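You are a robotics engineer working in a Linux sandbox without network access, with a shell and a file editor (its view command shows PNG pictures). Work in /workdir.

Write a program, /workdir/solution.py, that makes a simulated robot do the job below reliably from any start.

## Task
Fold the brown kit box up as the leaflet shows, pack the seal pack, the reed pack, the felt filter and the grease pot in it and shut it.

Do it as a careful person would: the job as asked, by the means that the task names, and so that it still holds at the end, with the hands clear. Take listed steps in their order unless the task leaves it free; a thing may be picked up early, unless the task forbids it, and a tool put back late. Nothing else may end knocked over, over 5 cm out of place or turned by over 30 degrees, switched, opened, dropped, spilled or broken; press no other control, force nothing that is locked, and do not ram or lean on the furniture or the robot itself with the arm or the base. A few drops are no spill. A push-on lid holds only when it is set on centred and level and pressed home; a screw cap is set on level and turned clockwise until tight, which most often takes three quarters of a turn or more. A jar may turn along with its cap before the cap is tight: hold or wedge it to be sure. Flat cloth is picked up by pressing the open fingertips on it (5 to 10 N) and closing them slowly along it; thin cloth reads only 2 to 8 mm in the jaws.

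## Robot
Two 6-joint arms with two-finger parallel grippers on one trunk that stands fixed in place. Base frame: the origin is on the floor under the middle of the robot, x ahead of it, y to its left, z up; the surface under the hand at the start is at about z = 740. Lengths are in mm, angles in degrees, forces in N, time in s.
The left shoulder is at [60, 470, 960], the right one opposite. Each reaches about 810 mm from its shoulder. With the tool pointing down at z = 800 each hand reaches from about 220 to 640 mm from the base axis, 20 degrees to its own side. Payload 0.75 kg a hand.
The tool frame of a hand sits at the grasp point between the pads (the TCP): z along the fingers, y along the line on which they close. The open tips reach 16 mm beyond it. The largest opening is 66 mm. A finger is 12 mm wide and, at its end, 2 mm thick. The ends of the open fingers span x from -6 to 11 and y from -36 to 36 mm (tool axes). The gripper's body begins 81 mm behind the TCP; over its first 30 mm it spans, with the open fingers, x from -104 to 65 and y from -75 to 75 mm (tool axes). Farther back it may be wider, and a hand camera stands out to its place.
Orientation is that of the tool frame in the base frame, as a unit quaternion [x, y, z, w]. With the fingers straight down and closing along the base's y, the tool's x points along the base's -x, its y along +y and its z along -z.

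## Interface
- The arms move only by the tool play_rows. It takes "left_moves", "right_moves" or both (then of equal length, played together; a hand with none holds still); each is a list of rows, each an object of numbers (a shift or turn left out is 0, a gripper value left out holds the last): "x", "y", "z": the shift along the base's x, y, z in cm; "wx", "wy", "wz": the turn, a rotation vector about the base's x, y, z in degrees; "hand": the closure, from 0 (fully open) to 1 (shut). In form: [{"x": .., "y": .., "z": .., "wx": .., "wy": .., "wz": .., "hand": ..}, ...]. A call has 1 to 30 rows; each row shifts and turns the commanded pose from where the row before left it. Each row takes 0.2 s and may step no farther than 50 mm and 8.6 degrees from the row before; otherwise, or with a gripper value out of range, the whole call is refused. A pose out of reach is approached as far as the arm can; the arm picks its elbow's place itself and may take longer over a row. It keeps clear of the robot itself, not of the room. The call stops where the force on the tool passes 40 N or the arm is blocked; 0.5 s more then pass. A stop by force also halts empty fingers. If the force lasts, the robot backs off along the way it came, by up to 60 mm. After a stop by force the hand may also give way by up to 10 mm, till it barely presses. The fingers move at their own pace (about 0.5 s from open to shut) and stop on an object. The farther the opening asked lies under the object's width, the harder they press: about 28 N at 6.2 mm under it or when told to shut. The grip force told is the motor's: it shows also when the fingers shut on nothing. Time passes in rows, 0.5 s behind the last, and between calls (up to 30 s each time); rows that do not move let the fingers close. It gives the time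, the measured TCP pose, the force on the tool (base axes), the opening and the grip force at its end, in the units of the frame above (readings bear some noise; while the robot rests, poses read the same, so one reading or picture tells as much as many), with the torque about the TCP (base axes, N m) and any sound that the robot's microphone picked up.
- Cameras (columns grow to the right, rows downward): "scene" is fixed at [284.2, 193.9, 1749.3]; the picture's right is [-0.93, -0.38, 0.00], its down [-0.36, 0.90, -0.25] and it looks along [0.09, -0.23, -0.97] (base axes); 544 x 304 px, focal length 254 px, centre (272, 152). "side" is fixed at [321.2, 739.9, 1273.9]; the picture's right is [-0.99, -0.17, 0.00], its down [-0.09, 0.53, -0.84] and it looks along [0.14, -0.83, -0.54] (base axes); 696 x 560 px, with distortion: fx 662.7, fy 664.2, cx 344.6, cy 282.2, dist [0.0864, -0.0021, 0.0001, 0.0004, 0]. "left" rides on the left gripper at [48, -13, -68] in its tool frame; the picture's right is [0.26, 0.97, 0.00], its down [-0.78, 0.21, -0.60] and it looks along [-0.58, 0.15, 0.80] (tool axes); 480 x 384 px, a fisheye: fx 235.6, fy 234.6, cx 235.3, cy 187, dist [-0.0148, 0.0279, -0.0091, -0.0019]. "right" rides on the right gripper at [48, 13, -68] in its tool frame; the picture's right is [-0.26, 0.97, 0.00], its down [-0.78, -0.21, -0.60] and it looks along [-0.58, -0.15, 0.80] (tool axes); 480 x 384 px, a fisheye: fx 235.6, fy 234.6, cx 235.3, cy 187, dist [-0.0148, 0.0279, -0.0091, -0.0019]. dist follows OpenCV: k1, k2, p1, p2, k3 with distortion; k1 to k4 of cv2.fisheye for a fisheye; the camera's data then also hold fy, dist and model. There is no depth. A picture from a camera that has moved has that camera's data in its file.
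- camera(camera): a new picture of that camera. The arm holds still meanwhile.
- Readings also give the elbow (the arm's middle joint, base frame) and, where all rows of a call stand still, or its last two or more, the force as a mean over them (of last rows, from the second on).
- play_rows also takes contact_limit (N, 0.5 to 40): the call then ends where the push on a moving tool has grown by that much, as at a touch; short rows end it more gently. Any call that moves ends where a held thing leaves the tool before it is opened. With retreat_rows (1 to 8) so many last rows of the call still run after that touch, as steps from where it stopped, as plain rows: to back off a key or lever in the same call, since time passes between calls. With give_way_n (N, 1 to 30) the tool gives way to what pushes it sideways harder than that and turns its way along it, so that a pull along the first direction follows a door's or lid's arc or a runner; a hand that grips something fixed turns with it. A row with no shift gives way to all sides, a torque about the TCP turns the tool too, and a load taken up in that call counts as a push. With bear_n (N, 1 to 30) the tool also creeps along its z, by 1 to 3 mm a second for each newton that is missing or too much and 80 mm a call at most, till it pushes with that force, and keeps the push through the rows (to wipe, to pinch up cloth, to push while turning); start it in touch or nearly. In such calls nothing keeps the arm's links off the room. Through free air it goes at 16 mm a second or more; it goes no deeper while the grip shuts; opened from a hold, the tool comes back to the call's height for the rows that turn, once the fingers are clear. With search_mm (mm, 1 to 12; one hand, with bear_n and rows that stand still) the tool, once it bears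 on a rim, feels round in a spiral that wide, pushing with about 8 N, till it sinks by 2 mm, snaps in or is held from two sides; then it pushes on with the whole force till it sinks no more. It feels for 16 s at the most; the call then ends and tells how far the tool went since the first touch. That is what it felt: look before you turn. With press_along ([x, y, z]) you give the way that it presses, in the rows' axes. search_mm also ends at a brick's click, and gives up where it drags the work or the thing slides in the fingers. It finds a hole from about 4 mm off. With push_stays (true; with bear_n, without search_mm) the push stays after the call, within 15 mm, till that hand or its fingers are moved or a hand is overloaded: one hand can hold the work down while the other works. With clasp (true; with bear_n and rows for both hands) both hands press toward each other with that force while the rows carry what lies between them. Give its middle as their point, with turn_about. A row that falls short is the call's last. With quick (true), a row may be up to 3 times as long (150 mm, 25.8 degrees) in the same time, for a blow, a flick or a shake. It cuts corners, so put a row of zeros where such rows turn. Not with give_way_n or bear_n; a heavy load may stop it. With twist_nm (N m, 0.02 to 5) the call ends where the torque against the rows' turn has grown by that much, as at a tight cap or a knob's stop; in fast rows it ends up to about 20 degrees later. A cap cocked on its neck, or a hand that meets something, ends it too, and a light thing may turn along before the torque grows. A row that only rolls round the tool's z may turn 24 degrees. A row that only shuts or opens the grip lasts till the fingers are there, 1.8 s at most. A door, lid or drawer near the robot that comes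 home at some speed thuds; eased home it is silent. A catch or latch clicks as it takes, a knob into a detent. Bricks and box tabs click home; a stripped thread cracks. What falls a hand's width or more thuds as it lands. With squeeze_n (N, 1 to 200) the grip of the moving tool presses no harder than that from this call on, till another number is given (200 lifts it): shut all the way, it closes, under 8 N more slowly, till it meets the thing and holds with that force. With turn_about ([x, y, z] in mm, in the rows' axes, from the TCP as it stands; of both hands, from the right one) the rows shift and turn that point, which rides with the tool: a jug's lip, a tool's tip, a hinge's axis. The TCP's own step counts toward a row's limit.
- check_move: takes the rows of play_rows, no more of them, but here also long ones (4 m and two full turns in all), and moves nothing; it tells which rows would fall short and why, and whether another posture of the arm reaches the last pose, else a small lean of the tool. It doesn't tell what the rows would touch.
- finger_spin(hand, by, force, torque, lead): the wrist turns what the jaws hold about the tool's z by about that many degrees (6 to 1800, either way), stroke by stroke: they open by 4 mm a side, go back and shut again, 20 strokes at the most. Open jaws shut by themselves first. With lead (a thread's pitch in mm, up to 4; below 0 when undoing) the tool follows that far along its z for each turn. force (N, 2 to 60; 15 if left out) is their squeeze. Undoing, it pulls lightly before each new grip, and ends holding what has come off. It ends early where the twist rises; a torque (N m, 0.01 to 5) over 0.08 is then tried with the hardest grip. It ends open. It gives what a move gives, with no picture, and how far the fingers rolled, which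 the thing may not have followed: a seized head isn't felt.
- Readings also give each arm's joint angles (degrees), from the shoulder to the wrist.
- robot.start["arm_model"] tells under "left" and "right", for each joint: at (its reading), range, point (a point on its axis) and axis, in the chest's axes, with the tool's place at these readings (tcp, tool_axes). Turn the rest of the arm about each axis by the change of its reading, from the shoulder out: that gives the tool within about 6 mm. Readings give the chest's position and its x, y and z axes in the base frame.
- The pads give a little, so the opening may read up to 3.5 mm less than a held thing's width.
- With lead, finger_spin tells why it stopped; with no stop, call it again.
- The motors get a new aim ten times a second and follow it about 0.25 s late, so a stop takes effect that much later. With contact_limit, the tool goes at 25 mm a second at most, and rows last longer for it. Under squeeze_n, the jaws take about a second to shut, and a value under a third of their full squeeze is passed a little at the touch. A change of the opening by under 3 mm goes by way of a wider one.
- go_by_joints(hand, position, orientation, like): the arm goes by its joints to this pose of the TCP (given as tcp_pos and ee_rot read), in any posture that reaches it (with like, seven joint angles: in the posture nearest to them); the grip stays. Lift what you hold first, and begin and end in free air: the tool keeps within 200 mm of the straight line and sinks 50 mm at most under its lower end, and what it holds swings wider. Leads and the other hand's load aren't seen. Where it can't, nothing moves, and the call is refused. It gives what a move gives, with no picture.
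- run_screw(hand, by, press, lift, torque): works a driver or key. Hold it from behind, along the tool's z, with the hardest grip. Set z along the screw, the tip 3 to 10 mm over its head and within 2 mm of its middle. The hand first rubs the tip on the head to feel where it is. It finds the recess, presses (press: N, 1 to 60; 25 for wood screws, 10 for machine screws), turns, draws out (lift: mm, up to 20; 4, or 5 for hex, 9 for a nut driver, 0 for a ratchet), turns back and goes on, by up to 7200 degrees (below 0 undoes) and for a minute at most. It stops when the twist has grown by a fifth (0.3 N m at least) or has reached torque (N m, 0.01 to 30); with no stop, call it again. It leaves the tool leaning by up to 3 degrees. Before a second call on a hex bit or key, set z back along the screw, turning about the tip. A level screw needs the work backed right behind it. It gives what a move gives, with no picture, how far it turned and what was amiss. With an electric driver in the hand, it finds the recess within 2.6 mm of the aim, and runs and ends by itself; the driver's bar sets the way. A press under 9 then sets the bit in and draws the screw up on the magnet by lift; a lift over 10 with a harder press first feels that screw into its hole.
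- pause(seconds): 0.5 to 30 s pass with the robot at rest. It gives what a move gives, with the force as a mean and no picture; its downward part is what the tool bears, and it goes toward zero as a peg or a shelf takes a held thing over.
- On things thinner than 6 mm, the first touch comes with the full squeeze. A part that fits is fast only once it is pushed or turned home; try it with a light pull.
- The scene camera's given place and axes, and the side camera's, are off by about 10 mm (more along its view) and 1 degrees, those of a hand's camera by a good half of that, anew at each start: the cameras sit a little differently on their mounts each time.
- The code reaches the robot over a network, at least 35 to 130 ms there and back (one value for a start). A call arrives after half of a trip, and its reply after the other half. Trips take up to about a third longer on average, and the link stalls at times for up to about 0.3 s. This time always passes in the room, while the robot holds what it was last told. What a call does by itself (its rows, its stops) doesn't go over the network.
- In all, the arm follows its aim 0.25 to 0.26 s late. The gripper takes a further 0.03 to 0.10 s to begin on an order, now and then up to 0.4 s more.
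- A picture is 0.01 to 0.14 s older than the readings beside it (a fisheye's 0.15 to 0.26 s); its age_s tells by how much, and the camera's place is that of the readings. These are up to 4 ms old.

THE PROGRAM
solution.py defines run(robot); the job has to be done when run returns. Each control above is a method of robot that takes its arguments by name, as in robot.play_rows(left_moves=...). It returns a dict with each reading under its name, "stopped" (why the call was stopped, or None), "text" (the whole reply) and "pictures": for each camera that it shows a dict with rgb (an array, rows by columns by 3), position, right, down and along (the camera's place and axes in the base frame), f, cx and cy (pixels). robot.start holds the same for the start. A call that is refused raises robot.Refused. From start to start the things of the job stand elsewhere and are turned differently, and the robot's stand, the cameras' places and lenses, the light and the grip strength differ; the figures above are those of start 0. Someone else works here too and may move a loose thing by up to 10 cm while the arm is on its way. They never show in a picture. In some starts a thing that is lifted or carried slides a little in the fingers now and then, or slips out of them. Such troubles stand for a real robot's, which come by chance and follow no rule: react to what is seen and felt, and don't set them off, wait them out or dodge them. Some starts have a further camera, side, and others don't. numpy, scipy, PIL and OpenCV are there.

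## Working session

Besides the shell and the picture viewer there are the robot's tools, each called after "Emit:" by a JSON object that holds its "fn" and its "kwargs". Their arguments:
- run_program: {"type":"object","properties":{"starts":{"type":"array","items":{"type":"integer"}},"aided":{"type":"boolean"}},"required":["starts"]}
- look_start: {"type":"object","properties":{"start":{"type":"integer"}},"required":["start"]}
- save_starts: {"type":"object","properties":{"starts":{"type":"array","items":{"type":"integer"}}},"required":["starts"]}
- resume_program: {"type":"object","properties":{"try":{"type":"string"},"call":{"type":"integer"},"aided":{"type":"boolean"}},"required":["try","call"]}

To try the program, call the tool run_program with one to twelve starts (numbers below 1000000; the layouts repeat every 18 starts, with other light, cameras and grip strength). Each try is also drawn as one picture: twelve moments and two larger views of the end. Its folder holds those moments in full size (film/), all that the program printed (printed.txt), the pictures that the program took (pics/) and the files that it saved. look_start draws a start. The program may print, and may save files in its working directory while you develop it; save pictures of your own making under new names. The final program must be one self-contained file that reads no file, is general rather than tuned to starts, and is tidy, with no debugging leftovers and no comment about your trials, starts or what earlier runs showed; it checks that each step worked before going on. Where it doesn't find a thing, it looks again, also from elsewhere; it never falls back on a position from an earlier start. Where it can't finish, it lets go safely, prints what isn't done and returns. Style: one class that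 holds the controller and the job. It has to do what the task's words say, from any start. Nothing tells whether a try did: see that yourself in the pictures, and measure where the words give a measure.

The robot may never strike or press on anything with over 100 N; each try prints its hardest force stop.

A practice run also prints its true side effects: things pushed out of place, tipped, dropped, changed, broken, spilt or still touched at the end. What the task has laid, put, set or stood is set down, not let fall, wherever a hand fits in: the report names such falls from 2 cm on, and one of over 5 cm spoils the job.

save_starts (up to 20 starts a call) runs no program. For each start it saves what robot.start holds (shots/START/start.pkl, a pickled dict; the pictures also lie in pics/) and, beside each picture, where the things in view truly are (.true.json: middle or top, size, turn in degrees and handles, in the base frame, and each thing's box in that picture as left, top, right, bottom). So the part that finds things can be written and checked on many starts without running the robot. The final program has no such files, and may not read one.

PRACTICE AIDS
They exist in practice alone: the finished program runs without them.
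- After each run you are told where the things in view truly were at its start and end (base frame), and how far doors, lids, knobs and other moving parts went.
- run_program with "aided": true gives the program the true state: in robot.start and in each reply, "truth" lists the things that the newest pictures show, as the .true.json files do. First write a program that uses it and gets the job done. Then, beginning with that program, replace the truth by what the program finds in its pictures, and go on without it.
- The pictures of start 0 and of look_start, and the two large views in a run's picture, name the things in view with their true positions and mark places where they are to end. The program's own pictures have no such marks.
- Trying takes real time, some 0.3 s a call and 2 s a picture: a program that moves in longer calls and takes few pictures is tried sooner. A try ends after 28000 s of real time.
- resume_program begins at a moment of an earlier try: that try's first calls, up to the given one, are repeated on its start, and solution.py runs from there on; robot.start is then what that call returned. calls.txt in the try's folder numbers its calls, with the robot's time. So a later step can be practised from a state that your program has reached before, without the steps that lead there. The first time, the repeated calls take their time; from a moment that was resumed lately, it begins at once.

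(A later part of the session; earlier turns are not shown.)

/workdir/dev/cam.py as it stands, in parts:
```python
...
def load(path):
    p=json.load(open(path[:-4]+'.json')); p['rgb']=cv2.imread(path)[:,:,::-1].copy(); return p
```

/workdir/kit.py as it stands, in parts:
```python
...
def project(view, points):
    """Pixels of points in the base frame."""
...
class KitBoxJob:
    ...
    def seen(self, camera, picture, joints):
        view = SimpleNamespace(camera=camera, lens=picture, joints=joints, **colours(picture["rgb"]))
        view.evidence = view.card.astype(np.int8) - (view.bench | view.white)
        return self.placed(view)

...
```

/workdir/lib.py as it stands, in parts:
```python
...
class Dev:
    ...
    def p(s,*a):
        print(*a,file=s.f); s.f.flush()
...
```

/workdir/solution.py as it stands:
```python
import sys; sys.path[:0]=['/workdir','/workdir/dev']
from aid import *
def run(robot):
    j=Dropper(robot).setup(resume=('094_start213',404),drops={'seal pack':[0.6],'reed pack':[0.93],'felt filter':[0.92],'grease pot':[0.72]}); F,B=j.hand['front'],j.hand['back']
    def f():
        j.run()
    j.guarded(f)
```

```bash
cd /workdir; ./S 107 213 '^@|thing|jump' 120 | grep -vE 'jump.*(pack|filter|pot)|letting go|practice|@ box|NONE|@ at|seal' | head -60
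```

```text
 > jump 418 look_at_box:774 brown kit box [419 53 180 1 0] [370 -5 -91 1 0]
@14 #477 1172s pack the reed pack
 thing 481 reed pack [654.5 512.5 4 0 ] [-1.5 10.5 1 ] [9 0]
 thing 484 reed pack [655.5 512 4 0 ] [-0.5 10 1 ] [9 0]
@ DROP reed pack 0.93 [380.6 10.8 816.3] -> [381 5 178 28 35]
@14 #500 1206s pack the reed pack
 thing 524 reed pack [397.5 -8 42 0 ] [ 16.5 -13 44 ] [28 35]
 thing 529 reed pack [382 12 -3 20] [ 1 7 -1] [28 35]
 thing 536 reed pack [389 12 -2 0] [8 7 0] [28 35]
 thing 540 reed pack [379 11.5 -2 20 ] [-2 6.5 0 ] [28 35]
 thing 543 reed pack [389.5 14 173 0 ] [ 8.5 9 -5 ] [28 35]
 thing 547 reed pack [389.5 12 -1 0 ] [8.5 7 1 ] [28 35]
 thing 561 reed pack [337.5 -38.5 -1 0 ] [9.5 6.5 0 ] [12 0]
@ PRINT Trying to pack the reed pack: the reed pack does not lie at its place in the box
@14 #568 1315s pack the reed pack
 thing 573 reed pack [336 -40.5 -1 0 ] [8 4.5 0 ] [12 0]
 thing 576 reed pack [336.5 -40.5 -1 0 ] [8.5 4.5 0 ] [12 0]
 thing 590 reed pack [350.5 -39.5 0 0 ] [7.5 5.5 1 ] [12 0]
@15 #590 1345s pack the felt filter
 thing 593 felt filter [ 584 -337 0 0] [10 8 0] [10 0]
 thing 596 felt filter [ 584 -337 0 0] [10 8 0] [10 0]
@ DROP felt filter 0.92 [430.2 -59.6 818.6] -> [422 -66 179 13 0]
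@15 #612 1375s pack the felt filter
 thing 643 felt filter [430.5 -58.5 0 0 ] [8.5 7.5 1 ] [13 0]
 thing 646 felt filter [430.5 -59.5 0 0 ] [8.5 6.5 1 ] [13 0]
 thing 650 felt filter [430 -60 0 0] [8 6 1] [13 0]
 thing 657 felt filter [429 -62 0 0] [8 8 2] [13 0]
 thing 660 felt filter [430 -61.5 0 0 ] [9 8.5 2 ] [13 0]
 thing 664 felt filter [430 -63.5 0 0 ] [9 6.5 2 ] [13 0]
 thing 667 felt filter [429.5 -65 0 0 ] [8.5 5 2 ] [13 0]
 thing 678 felt filter [ 345.5 -275 0 0 ] [ 9.5 7 32 ] [10 0]
 thing 682 felt filter [ 345.5 -276 0 0 ] [ 9.5 6 32 ] [10 0]
 thing 685 felt filter [ 345.5 -276 0 0 ] [ 9.5 6 32 ] [10 0]
 thing 699 felt filter [416.5 -39 0 0 ] [ 7.5 7 -67 ] [13 0]
@16 #699 1519s pack the grease pot
 thing 702 grease pot [ 511.5 -411 0 0 ] [ 12.5 7 -24 ] [10 0]
 thing 705 grease pot [ 510.5 -411 0 0 ] [ 11.5 7 -24 ] [10 0]
@ DROP grease pot 0.72 [441.9 -96.3 816.2] -> [ 433 -146 158 10 180]
@16 #721 1550s pack the grease pot
@ PRINT Trying to pack the grease pot: the grease pot is not to be seen
@16 #787 1650s pack the grease pot
@ PRINT Trying to pack the grease pot: the grease pot is not to be seen
@16 #853 1762s pack the grease pot
@ PRINT Trying to pack the grease pot: the grease pot is not to be seen
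@16 #919 1874s pack the grease pot
@ PRINT Trying to pack the grease pot: the grease pot is not to be seen
@ CRASH in search
@ end 980 1980.0 40
```

```bash
cd /workdir && cat > tmp/ctx13/p.py <<'E'
import sys,pickle,glob; sys.path[:0]=['/workdir','/workdir/dev']
from aid import *
out=[]
for r,name in (('107_start213','grease pot'),('105_start337','grease pot'),('105_start336','felt filter'),('105_start331','seal pack')):
    D=[d for d in pickle.load(open(f'runs/{r}/data.pkl','rb')) if d[0]=='note' and d[3]==name and d[1]['tp'][name][4]>45][:18]; c=[]
    for kind,st,vs,_ in D:
        j=object.__new__(KitBoxJob); j.__dict__.update(st)
        n,cam,l,q=vs[0]; v=j.seen(cam,{**l,'rgb':cv2.imdecode(l['rgb'],1)},q); t=D[-1][1]['tp'][name]; P=np.array([[t[0]+4,t[1]+4,750]])
        x,y=project(v,P)[0].astype(int)
        if 45<x<435 and 45<y<339: c.append((np.linalg.norm(v.place-P),cv2.resize(v.lens['rgb'][y-45:y+45,x-45:x+45],(200,200))))
    c.sort(key=lambda a:a[0]); out.append(np.vstack([a[1] for a in (c*2)[:2]]))
cv2.imwrite('tmp/ctx13/p.png',np.hstack(out)[...,::-1])
E
python3 tmp/ctx13/p.py
```

```text
Traceback (most recent call last):
  File "/workdir/tmp/ctx13/p.py", line 11, in <module>
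    c.sort(key=lambda a:a[0]); out.append(np.vstack([a[1] for a in (c*2)[:2]]))
                                          ~~~~~~~~~^^^^^^^^^^^^^^^^^^^^^^^^^^^
ValueError: need at least one array to concatenate
```

View /workdir/tmp/ctx13/p.png

```text
The path /workdir/tmp/ctx13/p.png does not exist. Please provide a valid path.
```

```bash
cd /workdir && sed -i "s/('105_start336','felt filter'),//" tmp/ctx13/p.py && python3 tmp/ctx13/p.py
```

```text
(no output)
```

View /workdir/tmp/ctx13/p.png

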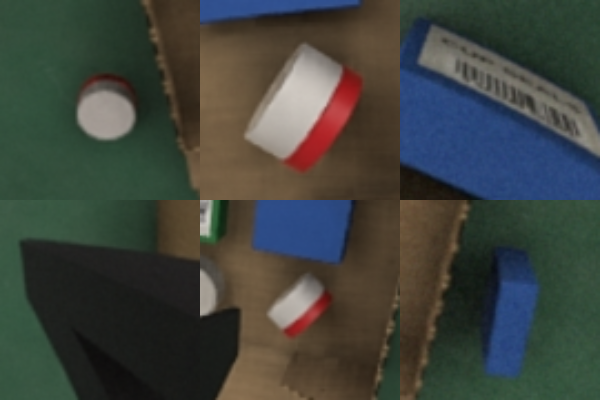

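```bash
cd /workdir && cp kit.py solution.py && cp kit.py tmp/ctx13/final108.py && diff tmp/ctx12/final099.py solution.py | grep '^>' | cut -c1-140; python3 -m pyflakes solution.py 2>&1 | head -3; grep -nE 'truth|open\(|pickle|imwrite|print\(' solution.py
```

```text
>     """How far the nearest of these points stays from the jaws, the space between them, the rail and the cameras of a hand."""
>     parts = ([np.abs(x - 2) - np.minimum(6 + 0.37 * back, 28), side - np.minimum(2 + 0.41 * back, 23), -back],
> def thing_points(thing, place, scale=1.0):
>     """Points round the foot and the top of a thing at (x, y, yaw, height of its foot); with a scale under 1 they lie farther in."""
>     foot = scale * ring * [thing.length / 2, thing.width / 2, 0] @ about_z(place[2]).T + [*place[:2], BENCH + place[3]]
> def thing_cover(view, thing, place):
>     return cover(view, [cv2.convexHull(project(view, thing_points(thing, place)).astype(np.float32))[:, 0]])
> def spot(view, thing, floor=0):
>     plan = sample(evidence == 1, project(view, BENCH_GRID + (floor + thing.height) * UP)) > 0.5
>         fits = [climb(lambda place: evidence[thing_cover(view, thing, place)].sum(), [*BENCH_GRID[row, column, :2], yaw, floor],
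>                       [8, 8, 0 if is_round(thing) else 16, 0], 5) for yaw in ([0] if is_round(thing) else [0, 45, 90, 135])]
>         """The upper hand leaves first, so that the lower one keeps the box from rising with it."""
>         for hand in sorted(HANDS, key=lambda hand: -self.aimed(hand).tip[2]):
>                 self.rise(hand)
>             poses = [at(place=place) for place in way]
>             return np.cumprod([self.leeway(hand, pose) > 0 and clearance(pose, STAND) > 4 for pose in poses]).sum()
>         start = next((a for a in start + np.arange(12) if self.leeway(hand, at(a, 60)) > -1), start)
>         arc = [self.behind_lid(a, under=np.interp(a, [15, 60, 90], [45, 60, 55])) for a in np.arange(start, 91, 4)]
>         self.go(hand, *arc, step=18)
>         def on_another(place):
>             return self.over_base(place) and np.linalg.norm(self.obstacles(name) - [*place[:2], BENCH + 20], axis=1).min() < 8
> 
>         for floor in (0, 20):
>             found = [find for view in views for find in spot(view, THINGS[name], floor) if on_another(find[1]) == (floor > 0)]
>             if found:
>                 self.places[name] = max(found, key=lambda find: find[0])[1]
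>                 return True
>         return False
>         """Look over the bench for a thing, beginning near a point. A find counts if it also shows from above."""
>         def shows_from(x, y, lean=0):
>             return self.look_for(name, hand)
> 
>         for lookout in sorted(LOOKOUTS, key=lambda lookout: np.hypot(lookout[0] + 50 - near[0], lookout[1] - near[1])):
>             if shows_from(*lookout) and shows_from(*np.clip(self.places[name][:2], (300, -560), (560, 560))):
>         things = [thing_points(THINGS[name], place, scale=scale)
>                   for name, place in self.places.items() if name != but for scale in (0.25, 0.5, 0.75, 1)]
>     def over_base(self, place):
>         return np.abs(self.local([*place[:2], BENCH])).max() < 90
> 
>         """Whether a thing lies in the box, clear of where the wings and the flap are to go."""
>         thing, (x, y, yaw, floor), obstacles = THINGS[name], self.places[name], self.obstacles(name)
>         floor += CARD * self.over_base([x, y])
>         over = np.hypot(*(now.tip[:2] - [x, y])) < 40  # a hand over the thing keeps its posture if it can
>             cost += abs(pitch) + 2.5 * abs(bank) + way[0, 0] + (16 if over else 1) * np.linalg.norm(way[:, 0] - now.axes[:, 0])
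>                 needed = -1.5 if over and np.abs(pose.axes - now.axes).max() < 0.04 else leeway
>                 if self.leeway(hand, pose) > needed and min(clearance(raised(pose, up), obstacles) for up in (0, 40)) > room:
>         del self.places[name]
>         for looks in range(9):
>             elif height == 90 and looks < 5:
>     def carry(self, pose):
>         """Take the thing in the hand to a pose, no higher than it has to go to pass over the box."""
>         hand, box = self.carrying[0], self.box_points()[:, 0, 0]
>         way = np.linspace(self.aimed(hand).tip, pose.tip, 30)
>         under = np.linalg.norm(box[:, :2] - way[:, None, :2], axis=2).min(axis=0) < 50
>         self.travel(hand, pose, max(40, box[under, 2].max(initial=BENCH) - BENCH + 20))
> 
>                 self.carry(raised(grasp, 20))
>         zone, (x, y, yaw, floor) = self.work_zone(), self.places[name]
>                 pose = Pose(np.r_[goal, 0] + way @ (grasp.tip - [x, y, floor]), way @ grasp.axes, 0)
>                     self.carry(raised(pose, 25))
>                     self.places[name] = np.r_[goal, yaw + turn, 0]
>         self.carry(within_reach(hand, raised(slot, 67)))
>         if askew or np.abs(self.places[name][:2] - slot.tip[:2]).max() > 7:
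>             return evidence[thing_cover(view, thing, [x, y, yaw, z - BENCH - 4])].mean()
>         self.bring_box(FOR_PACKING, (10, 20, 6))
python3.13: No module named pyflakes
470:        print("Not done: " + ", ".join(what for what, _ in steps) if steps else "The box is folded, packed and shut.")
479:                print(f"Trying to {what}: {trouble}")
489:                print(f"While letting go: {trouble}")
```

Emit:
{"fn": "run_program", "kwargs": {"starts": [400,401,402,403,404,405,406,407,408,409,410,411]}}

```text
start 400: the program ran to its end; ended at 1361 s after 576 calls; force stops 0; side effects: none; picture: runs/108_start400/film.png
truly, at the start (base frame, mm): brown kit box middle [447.0, -84.0, 741.0], turned -6.0 degrees; seal pack middle [585.0, 364.0, 750.0], turned 155.0 degrees; brown kit box inside top [447.0, -82.0, 743.0], turned -6.0 degrees; reed pack middle [652.0, 276.0, 749.0], turned 4.0 degrees; felt filter middle [620.0, -360.0, 750.0], turned 171.0 degrees; grease pot middle [415.0, -458.0, 750.0], turned 122.0 degrees; brown kit box left lid wing middle [364.0, 141.0, 741.0], turned to 0.0 degrees (shut 90.0, open 0.0); brown kit box lid middle [470.0, 126.0, 741.0], turned to 0.0 degrees (shut 90.0, open 0.0); brown kit box lid flap middle [481.0, 224.0, 741.0], turned to 0.0 degrees (shut 90.0, open 0.0); brown kit box left back ear middle [341.0, 36.0, 741.0], turned to 0.0 degrees (shut 90.0, open 0.0); brown kit box back wall middle [459.0, 24.0, 741.0], turned to -0.0 degrees (shut 90.0, open 0.0); brown kit box left front ear middle [318.0, -178.0, 741.0], turned to -0.0 degrees (shut 90.0, open 0.0); brown kit box wall top middle [431.0, -221.0, 741.0], turned to -0.0 degrees (shut 90.0, open 0.0); brown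 kit box front wall middle [435.0, -191.0, 741.0], turned to -0.0 degrees (shut 90.0, open 0.0); brown kit box inner wall middle [428.0, -250.0, 741.0], turned to -0.0 degrees (shut 90.0, open 0.0); brown kit box right lid wing middle [577.0, 118.0, 741.0], turned to 0.0 degrees (shut 90.0, open 0.0)
truly, at the end (base frame, mm): brown kit box middle [434.0, -67.0, 741.0], turned 0.0 degrees; seal pack middle [407.0, -91.0, 753.0], turned -89.0 degrees; brown kit box inside top [434.0, -65.0, 743.0], turned 0.0 degrees; reed pack middle [475.0, -93.0, 752.0], turned 91.0 degrees; felt filter middle [474.0, -27.0, 753.0], turned -88.0 degrees; grease pot middle [413.0, -28.0, 753.0], turned -146.0 degrees; brown kit box wall top middle [434.0, -146.0, 794.0], turned to 94.1 degrees (shut 90.0, open 0.0); brown kit box left front ear middle [373.0, -146.0, 767.0], turned to 89.6 degrees (shut 90.0, open 0.0); brown kit box front wall middle [434.0, -149.0, 768.0], turned to 89.5 degrees (shut 90.0, open 0.0); brown kit box inner wall middle [434.0, -142.0, 768.0], turned to 85.1 degrees (shut 90.0, open 0.0); brown kit box lid flap middle [434.0, -137.0, 771.0], turned to 87.0 degrees (shut 90.0, open 0.0); brown kit box right front ear middle [496.0, -145.0, 768.0], turned to 89.6 degrees (shut 90.0, open 0.0)
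truly, parts that move: brown kit box left lid wing turns from 90 (shut) to 0 (open) degrees: 0 at the start, 0 to 159.3 on the way, 93.8 at the end; brown kit box lid turns from 90 (shut) to 0 (open) degrees: 0 at the start, -1 to 92.7 on the way, 92.7 at the end; brown kit box lid flap turns from 90 (shut) to 0 (open) degrees: 0 at the start, 0 to 125.3 on the way, 87 at the end; brown kit box left back ear turns from 90 (shut) to 0 (open) degrees: 0 at the start, -52.3 to 148 on the way, 89.5 at the end; brown kit box back wall turns from 90 (shut) to 0 (open) degrees: -0 at the start, -0.5 to 90.5 on the way, 87.7 at the end; brown kit box left front ear turns from 90 (shut) to 0 (open) degrees: -0 at the start, -52.3 to 142.6 on the way, 89.6 at the end; brown kit box wall top turns from 90 (shut) to 0 (open) degrees: -0 at the start, -0 to 97.3 on the way, 94.1 at the end; brown kit box front wall turns from 90 (shut) to 0 (open) degrees: -0 at the start, -0 to 90.8 on the way, 89.5 at the end
The box is folded, packed and shut.

start 401: the program ran to its end; ended at 1395 s after 574 calls; force stops 0; side effects: none; picture: runs/108_start401/film.png
truly, at the start (base frame, mm): brown kit box middle [411.0, -28.0, 741.0], turned -20.0 degrees; seal pack middle [407.0, 456.0, 750.0], turned -9.0 degrees; brown kit box inside top [412.0, -26.0, 743.0], turned -20.0 degrees; reed pack middle [360.0, 333.0, 749.0], turned 130.0 degrees; felt filter middle [503.0, -375.0, 750.0], turned -106.0 degrees; grease pot middle [436.0, -301.0, 750.0], turned 111.0 degrees; brown kit box left lid wing middle [385.0, 211.0, 741.0], turned to 0.0 degrees (shut 90.0, open 0.0); brown kit box lid middle [485.0, 170.0, 741.0], turned to 0.0 degrees (shut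 90.0, open 0.0); brown kit box left back ear middle [338.0, 114.0, 741.0], turned to 0.0 degrees (shut 90.0, open 0.0); brown kit box lid flap middle [519.0, 262.0, 741.0], turned to 0.0 degrees (shut 90.0, open 0.0); brown kit box back wall middle [449.0, 74.0, 741.0], turned to -0.0 degrees (shut 90.0, open 0.0); brown kit box wall top middle [363.0, -157.0, 741.0], turned to -0.0 degrees (shut 90.0, open 0.0); brown kit box inner wall middle [352.0, -185.0, 741.0], turned to -0.0 degrees (shut 90.0, open 0.0); brown kit box front wall middle [373.0, -129.0, 741.0], turned to -0.0 degrees (shut 90.0, open 0.0); brown kit box right lid wing middle [587.0, 136.0, 741.0], turned to 0.0 degrees (shut 90.0, open 0.0); brown kit box left front ear middle [263.0, -87.0, 741.0], turned to -0.0 degrees (shut 90.0, open 0.0)
truly, at the end (base frame, mm): brown kit box middle [434.0, -70.0, 741.0], turned -1.0 degrees; seal pack middle [406.0, -94.0, 753.0], turned 88.0 degrees; brown kit box inside top [434.0, -68.0, 743.0], turned -1.0 degrees; reed pack middle [473.0, -96.0, 752.0], turned -90.0 degrees; felt filter middle [476.0, -29.0, 753.0], turned -17.0 degrees; grease pot middle [414.0, -33.0, 753.0], turned -163.0 degrees; brown kit box wall top middle [433.0, -148.0, 794.0], turned to 94.0 degrees (shut 90.0, open 0.0); brown kit box left front ear middle [371.0, -147.0, 767.0], turned to 89.6 degrees (shut 90.0, open 0.0); brown kit box front wall middle [433.0, -152.0, 768.0], turned to 89.5 degrees (shut 90.0, open 0.0); brown kit box inner wall middle [433.0, -145.0, 768.0], turned to 85.2 degrees (shut 90.0, open 0.0); brown kit box lid flap middle [433.0, -140.0, 773.0], turned to 87.6 degrees (shut 90.0, open 0.0); brown kit box right front ear middle [495.0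, -149.0, 768.0], turned to 89.6 degrees (shut 90.0, open 0.0)
truly, parts that move: brown kit box left lid wing turns from 90 (shut) to 0 (open) degrees: 0 at the start, 0 to 163.1 on the way, 94.2 at the end; brown kit box lid turns from 90 (shut) to 0 (open) degrees: 0 at the start, -1 to 92.1 on the way, 92.1 at the end; brown kit box left back ear turns from 90 (shut) to 0 (open) degrees: 0 at the start, -61.7 to 146.9 on the way, 89.5 at the end; brown kit box lid flap turns from 90 (shut) to 0 (open) degrees: 0 at the start, 0 to 127.1 on the way, 87.6 at the end; brown kit box back wall turns from 90 (shut) to 0 (open) degrees: -0 at the start, -0.2 to 90.5 on the way, 87.6 at the end; brown kit box wall top turns from 90 (shut) to 0 (open) degrees: -0 at the start, -0 to 96.9 on the way, 94 at the end; brown kit box inner wall turns from 90 (shut) to 0 (open) degrees: -0 at the start, -0 to 109.4 on the way, 85.2 at the end; brown kit box front wall turns from 90 (shut) to 0 (open) degrees: -0 at the start, -0.6 to 90.9 on the way, 89.5 at the end
The box is folded, packed and shut.

start 402: the program ran to its end; ended at 1340 s after 552 calls; force stops 0; side effects: none; picture: runs/108_start402/film.png
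truly, at the start (base frame, mm): brown kit box middle [435.0, 17.0, 741.0], turned -9.0 degrees; seal pack middle [593.0, 388.0, 750.0], turned 161.0 degrees; brown kit box inside top [436.0, 19.0, 743.0], turned -9.0 degrees; reed pack middle [331.0, 405.0, 749.0], turned 2.0 degrees; felt filter middle [650.0, -237.0, 750.0], turned 84.0 degrees; grease pot middle [589.0, -352.0, 750.0], turned -14.0 degrees; brown kit box left back ear middle [335.0, 141.0, 741.0], turned to 0.0 degrees (shut 90.0, open 0.0); brown kit box left side middle [319.0, 35.0, 741.0], turned to 0.0 degrees (shut 90.0, open 0.0); brown kit box left lid wing middle [361.0, 245.0, 741.0], turned to 0.0 degrees (shut 90.0, open 0.0); brown kit box back wall middle [452.0, 124.0, 741.0], turned to -0.0 degrees (shut 90.0, open 0.0); brown kit box lid middle [467.0, 226.0, 741.0], turned to 0.0 degrees (shut 90.0, open 0.0); brown kit box left front ear middle [303.0, -72.0, 741.0], turned to -0.0 degrees (shut 90.0, open 0.0); brown kit box front wall middle [419.0, -90.0, 741.0], turned to -0.0 degrees (shut 90.0, open 0.0); brown kit box right back ear middle [568.0, 106.0, 741.0], turned to 0.0 degrees (shut 90.0, open 0.0); brown kit box lid flap middle [482.0, 323.0, 741.0], turned to 0.0 degrees (shut 90.0, open 0.0); brown kit box wall top middle [415.0, -120.0, 741.0], turned to -0.0 degrees (shut 90.0, open 0.0)
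truly, at the end (base frame, mm): brown kit box middle [425.0, -66.0, 741.0], turned -1.0 degrees; seal pack middle [396.0, -91.0, 753.0], turned -92.0 degrees; brown kit box inside top [425.0, -64.0, 743.0], turned -1.0 degrees; reed pack middle [464.0, -93.0, 752.0], turned 90.0 degrees; felt filter middle [468.0, -27.0, 753.0], turned -158.0 degrees; grease pot middle [407.0, -28.0, 753.0], turned 75.0 degrees; brown kit box wall top middle [424.0, -144.0, 794.0], turned to 93.7 degrees (shut 90.0, open 0.0); brown kit box left front ear middle [362.0, -143.0, 767.0], turned to 89.6 degrees (shut 90.0, open 0.0); brown kit box front wall middle [424.0, -148.0, 768.0], turned to 89.5 degrees (shut 90.0, open 0.0); brown kit box inner wall middle [424.0, -141.0, 768.0], turned to 85.5 degrees (shut 90.0, open 0.0); brown kit box lid flap middle [424.0, -136.0, 772.0], turned to 87.3 degrees (shut 90.0, open 0.0); brown kit box right front ear middle [486.0, -146.0, 768.0], turned to 89.6 degrees (shut 90.0, open 0.0)
truly, parts that move: brown kit box left back ear turns from 90 (shut) to 0 (open) degrees: 0 at the start, -51 to 148.5 on the way, 89.5 at the end; brown kit box left side turns from 90 (shut) to 0 (open) degrees: 0 at the start, 0 to 152.6 on the way, 91.2 at the end; brown kit box left lid wing turns from 90 (shut) to 0 (open) degrees: 0 at the start, 0 to 162.2 on the way, 94.2 at the end; brown kit box back wall turns from 90 (shut) to 0 (open) degrees: -0 at the start, -0.4 to 90.5 on the way, 87.6 at the end; brown kit box lid turns from 90 (shut) to 0 (open) degrees: 0 at the start, -0.9 to 92.4 on the way, 92.4 at the end; brown kit box left front ear turns from 90 (shut) to 0 (open) degrees: -0 at the start, -51.1 to 143.6 on the way, 89.6 at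 the end; brown kit box front wall turns from 90 (shut) to 0 (open) degrees: -0 at the start, -0.1 to 90.6 on the way, 89.5 at the end; brown kit box right back ear turns from 90 (shut) to 0 (open) degrees: 0 at the start, -69.3 to 142.7 on the way, 89.5 at the end
The box is folded, packed and shut.

start 403: the program ran to its end; ended at 1404 s after 601 calls; force stops 0; side effects: none; picture: runs/108_start403/film.png
truly, at the start (base frame, mm): brown kit box middle [435.0, -75.0, 741.0], turned 10.0 degrees; seal pack middle [565.0, 282.0, 750.0], turned 82.0 degrees; brown kit box inside top [434.0, -73.0, 743.0], turned 10.0 degrees; reed pack middle [446.0, 356.0, 749.0], turned -64.0 degrees; felt filter middle [305.0, -371.0, 750.0], turned -73.0 degrees; grease pot middle [277.0, -254.0, 750.0], turned -39.0 degrees; brown kit box left front ear middle [338.0, -202.0, 741.0], turned to -0.0 degrees (shut 90.0, open 0.0); brown kit box front wall middle [454.0, -181.0, 741.0], turned to -0.0 degrees (shut 90.0, open 0.0); brown kit box wall top middle [460.0, -211.0, 741.0], turned to -0.0 degrees (shut 90.0, open 0.0); brown kit box left side middle [319.0, -96.0, 741.0], turned to 0.0 degrees (shut 90.0, open 0.0); brown kit box left lid wing middle [290.0, 117.0, 741.0], turned to 0.0 degrees (shut 90.0, open 0.0); brown kit box inner wall middle [465.0, -240.0, 741.0], turned to -0.0 degrees (shut 90.0, open 0.0); brown kit box lid middle [396.0, 133.0, 741.0], turned to 0.0 degrees (shut 90.0, open 0.0); brown kit box lid flap middle [379.0, 230.0, 741.0], turned to 0.0 degrees (shut 90.0, open 0.0); brown kit box left back ear middle [299.0, 9.0, 741.0], turned to 0.0 degrees (shut 90.0, open 0.0); brown kit box back wall middle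 [415.0, 32.0, 741.0], turned to -0.0 degrees (shut 90.0, open 0.0)
truly, at the end (base frame, mm): brown kit box middle [430.0, -71.0, 741.0], turned -1.0 degrees; seal pack middle [399.0, -95.0, 753.0], turned 89.0 degrees; brown kit box inside top [430.0, -69.0, 743.0], turned -1.0 degrees; reed pack middle [471.0, -95.0, 752.0], turned 89.0 degrees; felt filter middle [471.0, -29.0, 753.0], turned 16.0 degrees; grease pot middle [409.0, -30.0, 753.0], turned 57.0 degrees; brown kit box wall top middle [428.0, -149.0, 794.0], turned to 94.3 degrees (shut 90.0, open 0.0); brown kit box left front ear middle [367.0, -148.0, 767.0], turned to 89.6 degrees (shut 90.0, open 0.0); brown kit box front wall middle [428.0, -153.0, 768.0], turned to 89.5 degrees (shut 90.0, open 0.0); brown kit box inner wall middle [428.0, -145.0, 768.0], turned to 84.9 degrees (shut 90.0, open 0.0); brown kit box lid flap middle [428.0, -141.0, 769.0], turned to 86.0 degrees (shut 90.0, open 0.0); brown kit box right front ear middle [491.0, -150.0, 768.0], turned to 89.6 degrees (shut 90.0, open 0.0)
truly, parts that move: brown kit box left front ear turns from 90 (shut) to 0 (open) degrees: -0 at the start, -49 to 142.7 on the way, 89.6 at the end; brown kit box front wall turns from 90 (shut) to 0 (open) degrees: -0 at the start, -0.3 to 90.6 on the way, 89.5 at the end; brown kit box wall top turns from 90 (shut) to 0 (open) degrees: -0 at the start, -0 to 97.2 on the way, 94.3 at the end; brown kit box left side turns from 90 (shut) to 0 (open) degrees: 0 at the start, 0 to 152 on the way, 91.1 at the end; brown kit box left lid wing turns from 90 (shut) to 0 (open) degrees: 0 at the start, 0 to 161.5 on the way, 93.3 at the end; brown kit box inner wall turns from 90 (shut) to 0 (open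) degrees: -0 at the start, -0 to 109 on the way, 84.9 at the end; brown kit box lid turns from 90 (shut) to 0 (open) degrees: 0 at the start, -0.8 to 93.7 on the way, 93.7 at the end; brown kit box lid flap turns from 90 (shut) to 0 (open) degrees: 0 at the start, 0 to 126.5 on the way, 86 at the end
The box is folded, packed and shut.

start 404: the program ran to its end; ended at 1388 s after 592 calls; force stops 0; side effects: none; picture: runs/108_start404/film.png
truly, at the start (base frame, mm): brown kit box middle [449.0, -10.0, 741.0], turned -5.0 degrees; seal pack middle [693.0, 309.0, 750.0], turned 128.0 degrees; brown kit box inside top [450.0, -8.0, 743.0], turned -5.0 degrees; reed pack middle [278.0, 417.0, 749.0], turned 49.0 degrees; felt filter middle [444.0, -274.0, 750.0], turned 49.0 degrees; grease pot middle [439.0, -389.0, 750.0], turned 123.0 degrees; brown kit box left back ear middle [342.0, 108.0, 741.0], turned to 0.0 degrees (shut 90.0, open 0.0); brown kit box left lid wing middle [362.0, 214.0, 741.0], turned to 0.0 degrees (shut 90.0, open 0.0); brown kit box left side middle [332.0, 1.0, 741.0], turned to 0.0 degrees (shut 90.0, open 0.0); brown kit box back wall middle [459.0, 98.0, 741.0], turned to -0.0 degrees (shut 90.0, open 0.0); brown kit box lid middle [469.0, 200.0, 741.0], turned to 0.0 degrees (shut 90.0, open 0.0); brown kit box left front ear middle [322.0, -106.0, 741.0], turned to -0.0 degrees (shut 90.0, open 0.0); brown kit box lid flap middle [478.0, 298.0, 741.0], turned to 0.0 degrees (shut 90.0, open 0.0); brown kit box front wall middle [439.0, -118.0, 741.0], turned to -0.0 degrees (shut 90.0, open 0.0); brown kit box wall top middle [436.0, -148.0, 741.0], turned to -0.0 degrees (shut 90.0, open 0.0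); brown kit box inner wall middle [434.0, -177.0, 741.0], turned to -0.0 degrees (shut 90.0, open 0.0)
truly, at the end (base frame, mm): brown kit box middle [433.0, -64.0, 741.0], turned 0.0 degrees; seal pack middle [404.0, -93.0, 753.0], turned -90.0 degrees; brown kit box inside top [433.0, -63.0, 743.0], turned 0.0 degrees; reed pack middle [473.0, -93.0, 752.0], turned 90.0 degrees; felt filter middle [475.0, -27.0, 753.0], turned 139.0 degrees; grease pot middle [412.0, -28.0, 753.0], turned -146.0 degrees; brown kit box wall top middle [434.0, -143.0, 794.0], turned to 93.4 degrees (shut 90.0, open 0.0); brown kit box left front ear middle [372.0, -143.0, 767.0], turned to 89.6 degrees (shut 90.0, open 0.0); brown kit box front wall middle [434.0, -146.0, 768.0], turned to 89.5 degrees (shut 90.0, open 0.0); brown kit box inner wall middle [434.0, -139.0, 768.0], turned to 85.9 degrees (shut 90.0, open 0.0); brown kit box lid flap middle [434.0, -135.0, 769.0], turned to 86.2 degrees (shut 90.0, open 0.0); brown kit box right front ear middle [496.0, -142.0, 768.0], turned to 89.6 degrees (shut 90.0, open 0.0)
truly, parts that move: brown kit box left back ear turns from 90 (shut) to 0 (open) degrees: 0 at the start, -55.9 to 147.1 on the way, 89.5 at the end; brown kit box left lid wing turns from 90 (shut) to 0 (open) degrees: 0 at the start, 0 to 162.7 on the way, 93.3 at the end; brown kit box left side turns from 90 (shut) to 0 (open) degrees: 0 at the start, 0 to 154 on the way, 91.2 at the end; brown kit box back wall turns from 90 (shut) to 0 (open) degrees: -0 at the start, -0.2 to 90.5 on the way, 87.7 at the end; brown kit box lid turns from 90 (shut) to 0 (open) degrees: 0 at the start, -1 to 93.5 on the way, 93.5 at the end; brown kit box left front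 ear turns from 90 (shut) to 0 (open) degrees: -0 at the start, -55.9 to 141.8 on the way, 89.6 at the end; brown kit box lid flap turns from 90 (shut) to 0 (open) degrees: 0 at the start, 0 to 126 on the way, 86.2 at the end; brown kit box front wall turns from 90 (shut) to 0 (open) degrees: -0 at the start, -0.3 to 90.7 on the way, 89.5 at the end
The box is folded, packed and shut.

start 405: the program ran to its end; ended at 1353 s after 559 calls; force stops 0; side effects: none; picture: runs/108_start405/film.png
truly, at the start (base frame, mm): brown kit box middle [457.0, -41.0, 741.0], turned -4.0 degrees; seal pack middle [570.0, 359.0, 750.0], turned 47.0 degrees; brown kit box inside top [457.0, -39.0, 743.0], turned -4.0 degrees; reed pack middle [418.0, 416.0, 749.0], turned -150.0 degrees; felt filter middle [558.0, -342.0, 750.0], turned 20.0 degrees; grease pot middle [337.0, -329.0, 750.0], turned 101.0 degrees; brown kit box left back ear middle [346.0, 74.0, 741.0], turned to 0.0 degrees (shut 90.0, open 0.0); brown kit box left lid wing middle [364.0, 180.0, 741.0], turned to 0.0 degrees (shut 90.0, open 0.0); brown kit box back wall middle [464.0, 67.0, 741.0], turned to -0.0 degrees (shut 90.0, open 0.0); brown kit box lid middle [471.0, 170.0, 741.0], turned to 0.0 degrees (shut 90.0, open 0.0); brown kit box left side middle [339.0, -33.0, 741.0], turned to 0.0 degrees (shut 90.0, open 0.0); brown kit box lid flap middle [477.0, 268.0, 741.0], turned to 0.0 degrees (shut 90.0, open 0.0); brown kit box left front ear middle [332.0, -141.0, 741.0], turned to -0.0 degrees (shut 90.0, open 0.0); brown kit box right lid wing middle [578.0, 166.0, 741.0], turned to 0.0 degrees (shut 90.0, open 0.0); brown kit box right back ear middle [582.0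, 59.0, 741.0], turned to 0.0 degrees (shut 90.0, open 0.0); brown kit box front wall middle [450.0, -149.0, 741.0], turned to -0.0 degrees (shut 90.0, open 0.0)
truly, at the end (base frame, mm): brown kit box middle [439.0, -67.0, 741.0], turned -1.0 degrees; seal pack middle [410.0, -91.0, 753.0], turned 90.0 degrees; brown kit box inside top [439.0, -66.0, 743.0], turned -1.0 degrees; reed pack middle [478.0, -93.0, 752.0], turned -90.0 degrees; felt filter middle [479.0, -26.0, 753.0], turned 109.0 degrees; grease pot middle [417.0, -26.0, 753.0], turned -171.0 degrees; brown kit box wall top middle [437.0, -146.0, 794.0], turned to 94.1 degrees (shut 90.0, open 0.0); brown kit box left front ear middle [376.0, -145.0, 767.0], turned to 89.6 degrees (shut 90.0, open 0.0); brown kit box front wall middle [437.0, -149.0, 768.0], turned to 89.5 degrees (shut 90.0, open 0.0); brown kit box inner wall middle [437.0, -142.0, 768.0], turned to 85.1 degrees (shut 90.0, open 0.0); brown kit box lid flap middle [438.0, -138.0, 773.0], turned to 87.5 degrees (shut 90.0, open 0.0); brown kit box right front ear middle [499.0, -147.0, 768.0], turned to 89.6 degrees (shut 90.0, open 0.0)
truly, parts that move: brown kit box left back ear turns from 90 (shut) to 0 (open) degrees: 0 at the start, -56.1 to 145.9 on the way, 89.5 at the end; brown kit box left lid wing turns from 90 (shut) to 0 (open) degrees: 0 at the start, 0 to 161.2 on the way, 93.8 at the end; brown kit box back wall turns from 90 (shut) to 0 (open) degrees: -0 at the start, -0.3 to 90.5 on the way, 87.6 at the end; brown kit box lid turns from 90 (shut) to 0 (open) degrees: 0 at the start, -0.7 to 92.2 on the way, 92.2 at the end; brown kit box left side turns from 90 (shut) to 0 (open) degrees: 0 at the start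, 0 to 154 on the way, 91 at the end; brown kit box lid flap turns from 90 (shut) to 0 (open) degrees: 0 at the start, 0 to 128.6 on the way, 87.5 at the end; brown kit box left front ear turns from 90 (shut) to 0 (open) degrees: -0 at the start, -56.2 to 143.9 on the way, 89.6 at the end; brown kit box right lid wing turns from 90 (shut) to 0 (open) degrees: 0 at the start, 0 to 164.1 on the way, 98.1 at the end
The box is folded, packed and shut.

start 406: the program ran to its end; ended at 1354 s after 558 calls; force stops 0; side effects: none; picture: runs/108_start406/film.png
truly, at the start (base frame, mm): brown kit box middle [428.0, -29.0, 741.0], turned 24.0 degrees; seal pack middle [417.0, 460.0, 750.0], turned 147.0 degrees; brown kit box inside top [428.0, -28.0, 743.0], turned 24.0 degrees; reed pack middle [291.0, 384.0, 749.0], turned -127.0 degrees; felt filter middle [620.0, -365.0, 750.0], turned -68.0 degrees; grease pot middle [550.0, -355.0, 750.0], turned -17.0 degrees; brown kit box lid middle [342.0, 163.0, 741.0], turned to 0.0 degrees (shut 90.0, open 0.0); brown kit box left side middle [321.0, -78.0, 741.0], turned to 0.0 degrees (shut 90.0, open 0.0); brown kit box back wall middle [384.0, 69.0, 741.0], turned to -0.0 degrees (shut 90.0, open 0.0); brown kit box left lid wing middle [243.0, 123.0, 741.0], turned to 0.0 degrees (shut 90.0, open 0.0); brown kit box left front ear middle [365.0, -176.0, 741.0], turned to -0.0 degrees (shut 90.0, open 0.0); brown kit box lid flap middle [302.0, 253.0, 741.0], turned to 0.0 degrees (shut 90.0, open 0.0); brown kit box left back ear middle [277.0, 21.0, 741.0], turned to 0.0 degrees (shut 90.0, open 0.0); brown kit box right lid wing middle [439.0, 210.0, 741.0], turned to 0.0 degrees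 (shut 90.0, open 0.0); brown kit box front wall middle [473.0, -128.0, 741.0], turned to -0.0 degrees (shut 90.0, open 0.0); brown kit box wall top middle [485.0, -155.0, 741.0], turned to -0.0 degrees (shut 90.0, open 0.0)
truly, at the end (base frame, mm): brown kit box middle [442.0, -65.0, 741.0], turned 0.0 degrees; seal pack middle [415.0, -90.0, 753.0], turned -89.0 degrees; brown kit box inside top [442.0, -64.0, 743.0], turned 0.0 degrees; reed pack middle [481.0, -90.0, 752.0], turned -90.0 degrees; felt filter middle [482.0, -25.0, 753.0], turned 21.0 degrees; grease pot middle [421.0, -25.0, 753.0], turned 73.0 degrees; brown kit box wall top middle [442.0, -144.0, 794.0], turned to 94.0 degrees (shut 90.0, open 0.0); brown kit box left front ear middle [380.0, -144.0, 768.0], turned to 89.6 degrees (shut 90.0, open 0.0); brown kit box front wall middle [442.0, -147.0, 768.0], turned to 89.5 degrees (shut 90.0, open 0.0); brown kit box inner wall middle [442.0, -140.0, 768.0], turned to 85.2 degrees (shut 90.0, open 0.0); brown kit box lid flap middle [442.0, -136.0, 773.0], turned to 87.5 degrees (shut 90.0, open 0.0); brown kit box right front ear middle [505.0, -144.0, 768.0], turned to 89.6 degrees (shut 90.0, open 0.0)
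truly, parts that move: brown kit box lid turns from 90 (shut) to 0 (open) degrees: 0 at the start, -0.9 to 92.2 on the way, 92.2 at the end; brown kit box left side turns from 90 (shut) to 0 (open) degrees: 0 at the start, 0 to 153.9 on the way, 89.8 at the end; brown kit box back wall turns from 90 (shut) to 0 (open) degrees: -0 at the start, -0.3 to 90.5 on the way, 87.6 at the end; brown kit box left lid wing turns from 90 (shut) to 0 (open) degrees: 0 at the start, 0 to 162.2 on the way, 94.5 at the end; brown kit box left front ear turns from 90 (shut) to 0 (open) degrees: -0 at the start, -55.5 to 143.3 on the way, 89.6 at the end; brown kit box lid flap turns from 90 (shut) to 0 (open) degrees: 0 at the start, 0 to 127.2 on the way, 87.5 at the end; brown kit box left back ear turns from 90 (shut) to 0 (open) degrees: 0 at the start, -55.5 to 146.3 on the way, 89.5 at the end; brown kit box right lid wing turns from 90 (shut) to 0 (open) degrees: 0 at the start, 0 to 165.6 on the way, 99 at the end
The box is folded, packed and shut.

start 407: the program ran to its end; ended at 1370 s after 579 calls; force stops 0; side effects: none; picture: runs/108_start407/film.png
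truly, at the start (base frame, mm): brown kit box middle [434.0, -36.0, 741.0], turned -4.0 degrees; seal pack middle [582.0, 464.0, 750.0], turned 66.0 degrees; brown kit box inside top [434.0, -34.0, 743.0], turned -4.0 degrees; reed pack middle [444.0, 372.0, 749.0], turned -78.0 degrees; felt filter middle [494.0, -325.0, 750.0], turned -32.0 degrees; grease pot middle [707.0, -245.0, 750.0], turned -163.0 degrees; brown kit box wall top middle [423.0, -174.0, 741.0], turned to -0.0 degrees (shut 90.0, open 0.0); brown kit box inner wall middle [421.0, -203.0, 741.0], turned to -0.0 degrees (shut 90.0, open 0.0); brown kit box front wall middle [425.0, -144.0, 741.0], turned to -0.0 degrees (shut 90.0, open 0.0); brown kit box lid flap middle [457.0, 273.0, 741.0], turned to 0.0 degrees (shut 90.0, open 0.0); brown kit box lid middle [450.0, 175.0, 741.0], turned to 0.0 degrees (shut 90.0, open 0.0); brown kit box left front ear middle [308.0, -134.0, 741.0], turned to -0.0 degrees (shut 90.0, open 0.0); brown kit box left lid wing middle [343.0, 186.0, 741.0], turned to 0.0 degrees (shut 90.0, open 0.0); brown kit box right lid wing middle [557.0, 170.0, 741.0], turned to 0.0 degrees (shut 90.0, open 0.0); brown kit box left side middle [316.0, -27.0, 741.0], turned to 0.0 degrees (shut 90.0, open 0.0); brown kit box right front ear middle [543.0, -152.0, 741.0], turned to -0.0 degrees (shut 90.0, open 0.0)
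truly, at the end (base frame, mm): brown kit box middle [433.0, -65.0, 741.0], turned 0.0 degrees; seal pack middle [404.0, -91.0, 753.0], turned 89.0 degrees; brown kit box inside top [433.0, -63.0, 743.0], turned 0.0 degrees; reed pack middle [474.0, -91.0, 752.0], turned 90.0 degrees; felt filter middle [475.0, -25.0, 753.0], turned 57.0 degrees; grease pot middle [412.0, -24.0, 753.0], turned -45.0 degrees; brown kit box wall top middle [433.0, -144.0, 794.0], turned to 94.2 degrees (shut 90.0, open 0.0); brown kit box left front ear middle [372.0, -143.0, 767.0], turned to 89.6 degrees (shut 90.0, open 0.0); brown kit box front wall middle [433.0, -147.0, 768.0], turned to 89.5 degrees (shut 90.0, open 0.0); brown kit box inner wall middle [433.0, -140.0, 768.0], turned to 85.0 degrees (shut 90.0, open 0.0); brown kit box lid flap middle [433.0, -135.0, 772.0], turned to 87.2 degrees (shut 90.0, open 0.0); brown kit box right front ear middle [495.0, -143.0, 768.0], turned to 89.6 degrees (shut 90.0, open 0.0)
truly, parts that move: brown kit box wall top turns from 90 (shut) to 0 (open) degrees: -0 at the start, -1 to 96.8 on the way, 94.2 at the end; brown kit box inner wall turns from 90 (shut) to 0 (open) degrees: -0 at the start, -0 to 109.8 on the way, 85 at the end; brown kit box front wall turns from 90 (shut) to 0 (open) degrees: -0 at the start, -0 to 90.7 on the way, 89.5 at the end; brown kit box lid flap turns from 90 (shut) to 0 (open) degrees: 0 at the start, 0 to 124.9 on the way, 87.2 at the end; brown kit box lid turns from 90 (shut) to 0 (open) degrees: 0 at the start, -1 to 92.6 on the way, 92.6 at the end; brown kit box left front ear turns from 90 (shut) to 0 (open) degrees: -0 at the start, -58.5 to 144.1 on the way, 89.6 at the end; brown kit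 box left lid wing turns from 90 (shut) to 0 (open) degrees: 0 at the start, 0 to 161.6 on the way, 93.3 at the end; brown kit box right lid wing turns from 90 (shut) to 0 (open) degrees: 0 at the start, 0 to 166 on the way, 99.1 at the end
The box is folded, packed and shut.

start 408: the program ran to its end; ended at 1355 s after 573 calls; force stops 0; side effects: none; picture: runs/108_start408/film.png
truly, at the start (base frame, mm): brown kit box middle [409.0, -28.0, 741.0], turned -171.0 degrees; seal pack middle [495.0, 354.0, 750.0], turned -125.0 degrees; brown kit box inside top [409.0, -30.0, 743.0], turned -171.0 degrees; reed pack middle [653.0, 356.0, 749.0], turned -38.0 degrees; felt filter middle [459.0, -431.0, 750.0], turned 19.0 degrees; grease pot middle [387.0, -447.0, 750.0], turned -8.0 degrees; brown kit box lid middle [442.0, -237.0, 741.0], turned to 0.0 degrees (shut 90.0, open 0.0); brown kit box lid flap middle [458.0, -334.0, 741.0], turned to 0.0 degrees (shut 90.0, open 0.0); brown kit box left lid wing middle [549.0, -223.0, 741.0], turned to 0.0 degrees (shut 90.0, open 0.0); brown kit box right lid wing middle [337.0, -257.0, 741.0], turned to 0.0 degrees (shut 90.0, open 0.0); brown kit box back wall middle [426.0, -135.0, 741.0], turned to -0.0 degrees (shut 90.0, open 0.0); brown kit box left back ear middle [543.0, -116.0, 741.0], turned to 0.0 degrees (shut 90.0, open 0.0); brown kit box right back ear middle [309.0, -153.0, 741.0], turned to 0.0 degrees (shut 90.0, open 0.0); brown kit box right front ear middle [276.0, 59.0, 741.0], turned to -0.0 degrees (shut 90.0, open 0.0); brown kit box front wall middle [392.0, 79.0, 741.0], turned to -0.0 degrees (shut 90.0, open 0.0); brown kit box wall top middle [388.0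, 108.0, 741.0], turned to -0.0 degrees (shut 90.0, open 0.0)
truly, at the end (base frame, mm): brown kit box middle [433.0, 70.0, 741.0], turned -180.0 degrees; seal pack middle [462.0, 94.0, 753.0], turned 89.0 degrees; brown kit box inside top [433.0, 68.0, 743.0], turned -180.0 degrees; reed pack middle [393.0, 97.0, 752.0], turned 90.0 degrees; felt filter middle [393.0, 29.0, 753.0], turned -70.0 degrees; grease pot middle [455.0, 32.0, 753.0], turned -96.0 degrees; brown kit box wall top middle [432.0, 148.0, 794.0], turned to 93.8 degrees (shut 90.0, open 0.0); brown kit box right front ear middle [370.0, 148.0, 768.0], turned to 89.6 degrees (shut 90.0, open 0.0); brown kit box front wall middle [432.0, 151.0, 768.0], turned to 89.5 degrees (shut 90.0, open 0.0); brown kit box inner wall middle [432.0, 144.0, 768.0], turned to 85.4 degrees (shut 90.0, open 0.0); brown kit box lid flap middle [432.0, 140.0, 770.0], turned to 86.6 degrees (shut 90.0, open 0.0); brown kit box left front ear middle [494.0, 148.0, 768.0], turned to 89.6 degrees (shut 90.0, open 0.0)
truly, parts that move: brown kit box lid turns from 90 (shut) to 0 (open) degrees: 0 at the start, -0.8 to 93.7 on the way, 93.2 at the end; brown kit box lid flap turns from 90 (shut) to 0 (open) degrees: 0 at the start, 0 to 126.5 on the way, 86.6 at the end; brown kit box left lid wing turns from 90 (shut) to 0 (open) degrees: 0 at the start, 0 to 161.3 on the way, 96.1 at the end; brown kit box right lid wing turns from 90 (shut) to 0 (open) degrees: 0 at the start, 0 to 162.7 on the way, 93.6 at the end; brown kit box back wall turns from 90 (shut) to 0 (open) degrees: -0 at the start, -0.1 to 90.5 on the way, 87.7 at the end; brown kit box left back ear turns from 90 (shut) to 0 (open) degrees: 0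 at the start, -68.8 to 142.6 on the way, 89.5 at the end; brown kit box right back ear turns from 90 (shut) to 0 (open) degrees: 0 at the start, -52.9 to 145.9 on the way, 89.5 at the end; brown kit box right front ear turns from 90 (shut) to 0 (open) degrees: -0 at the start, -52.9 to 143.7 on the way, 89.6 at the end
The box is folded, packed and shut.

start 409: the program ran to its end; ended at 1413 s after 619 calls; force stops 0; side effects: none; picture: runs/108_start409/film.png
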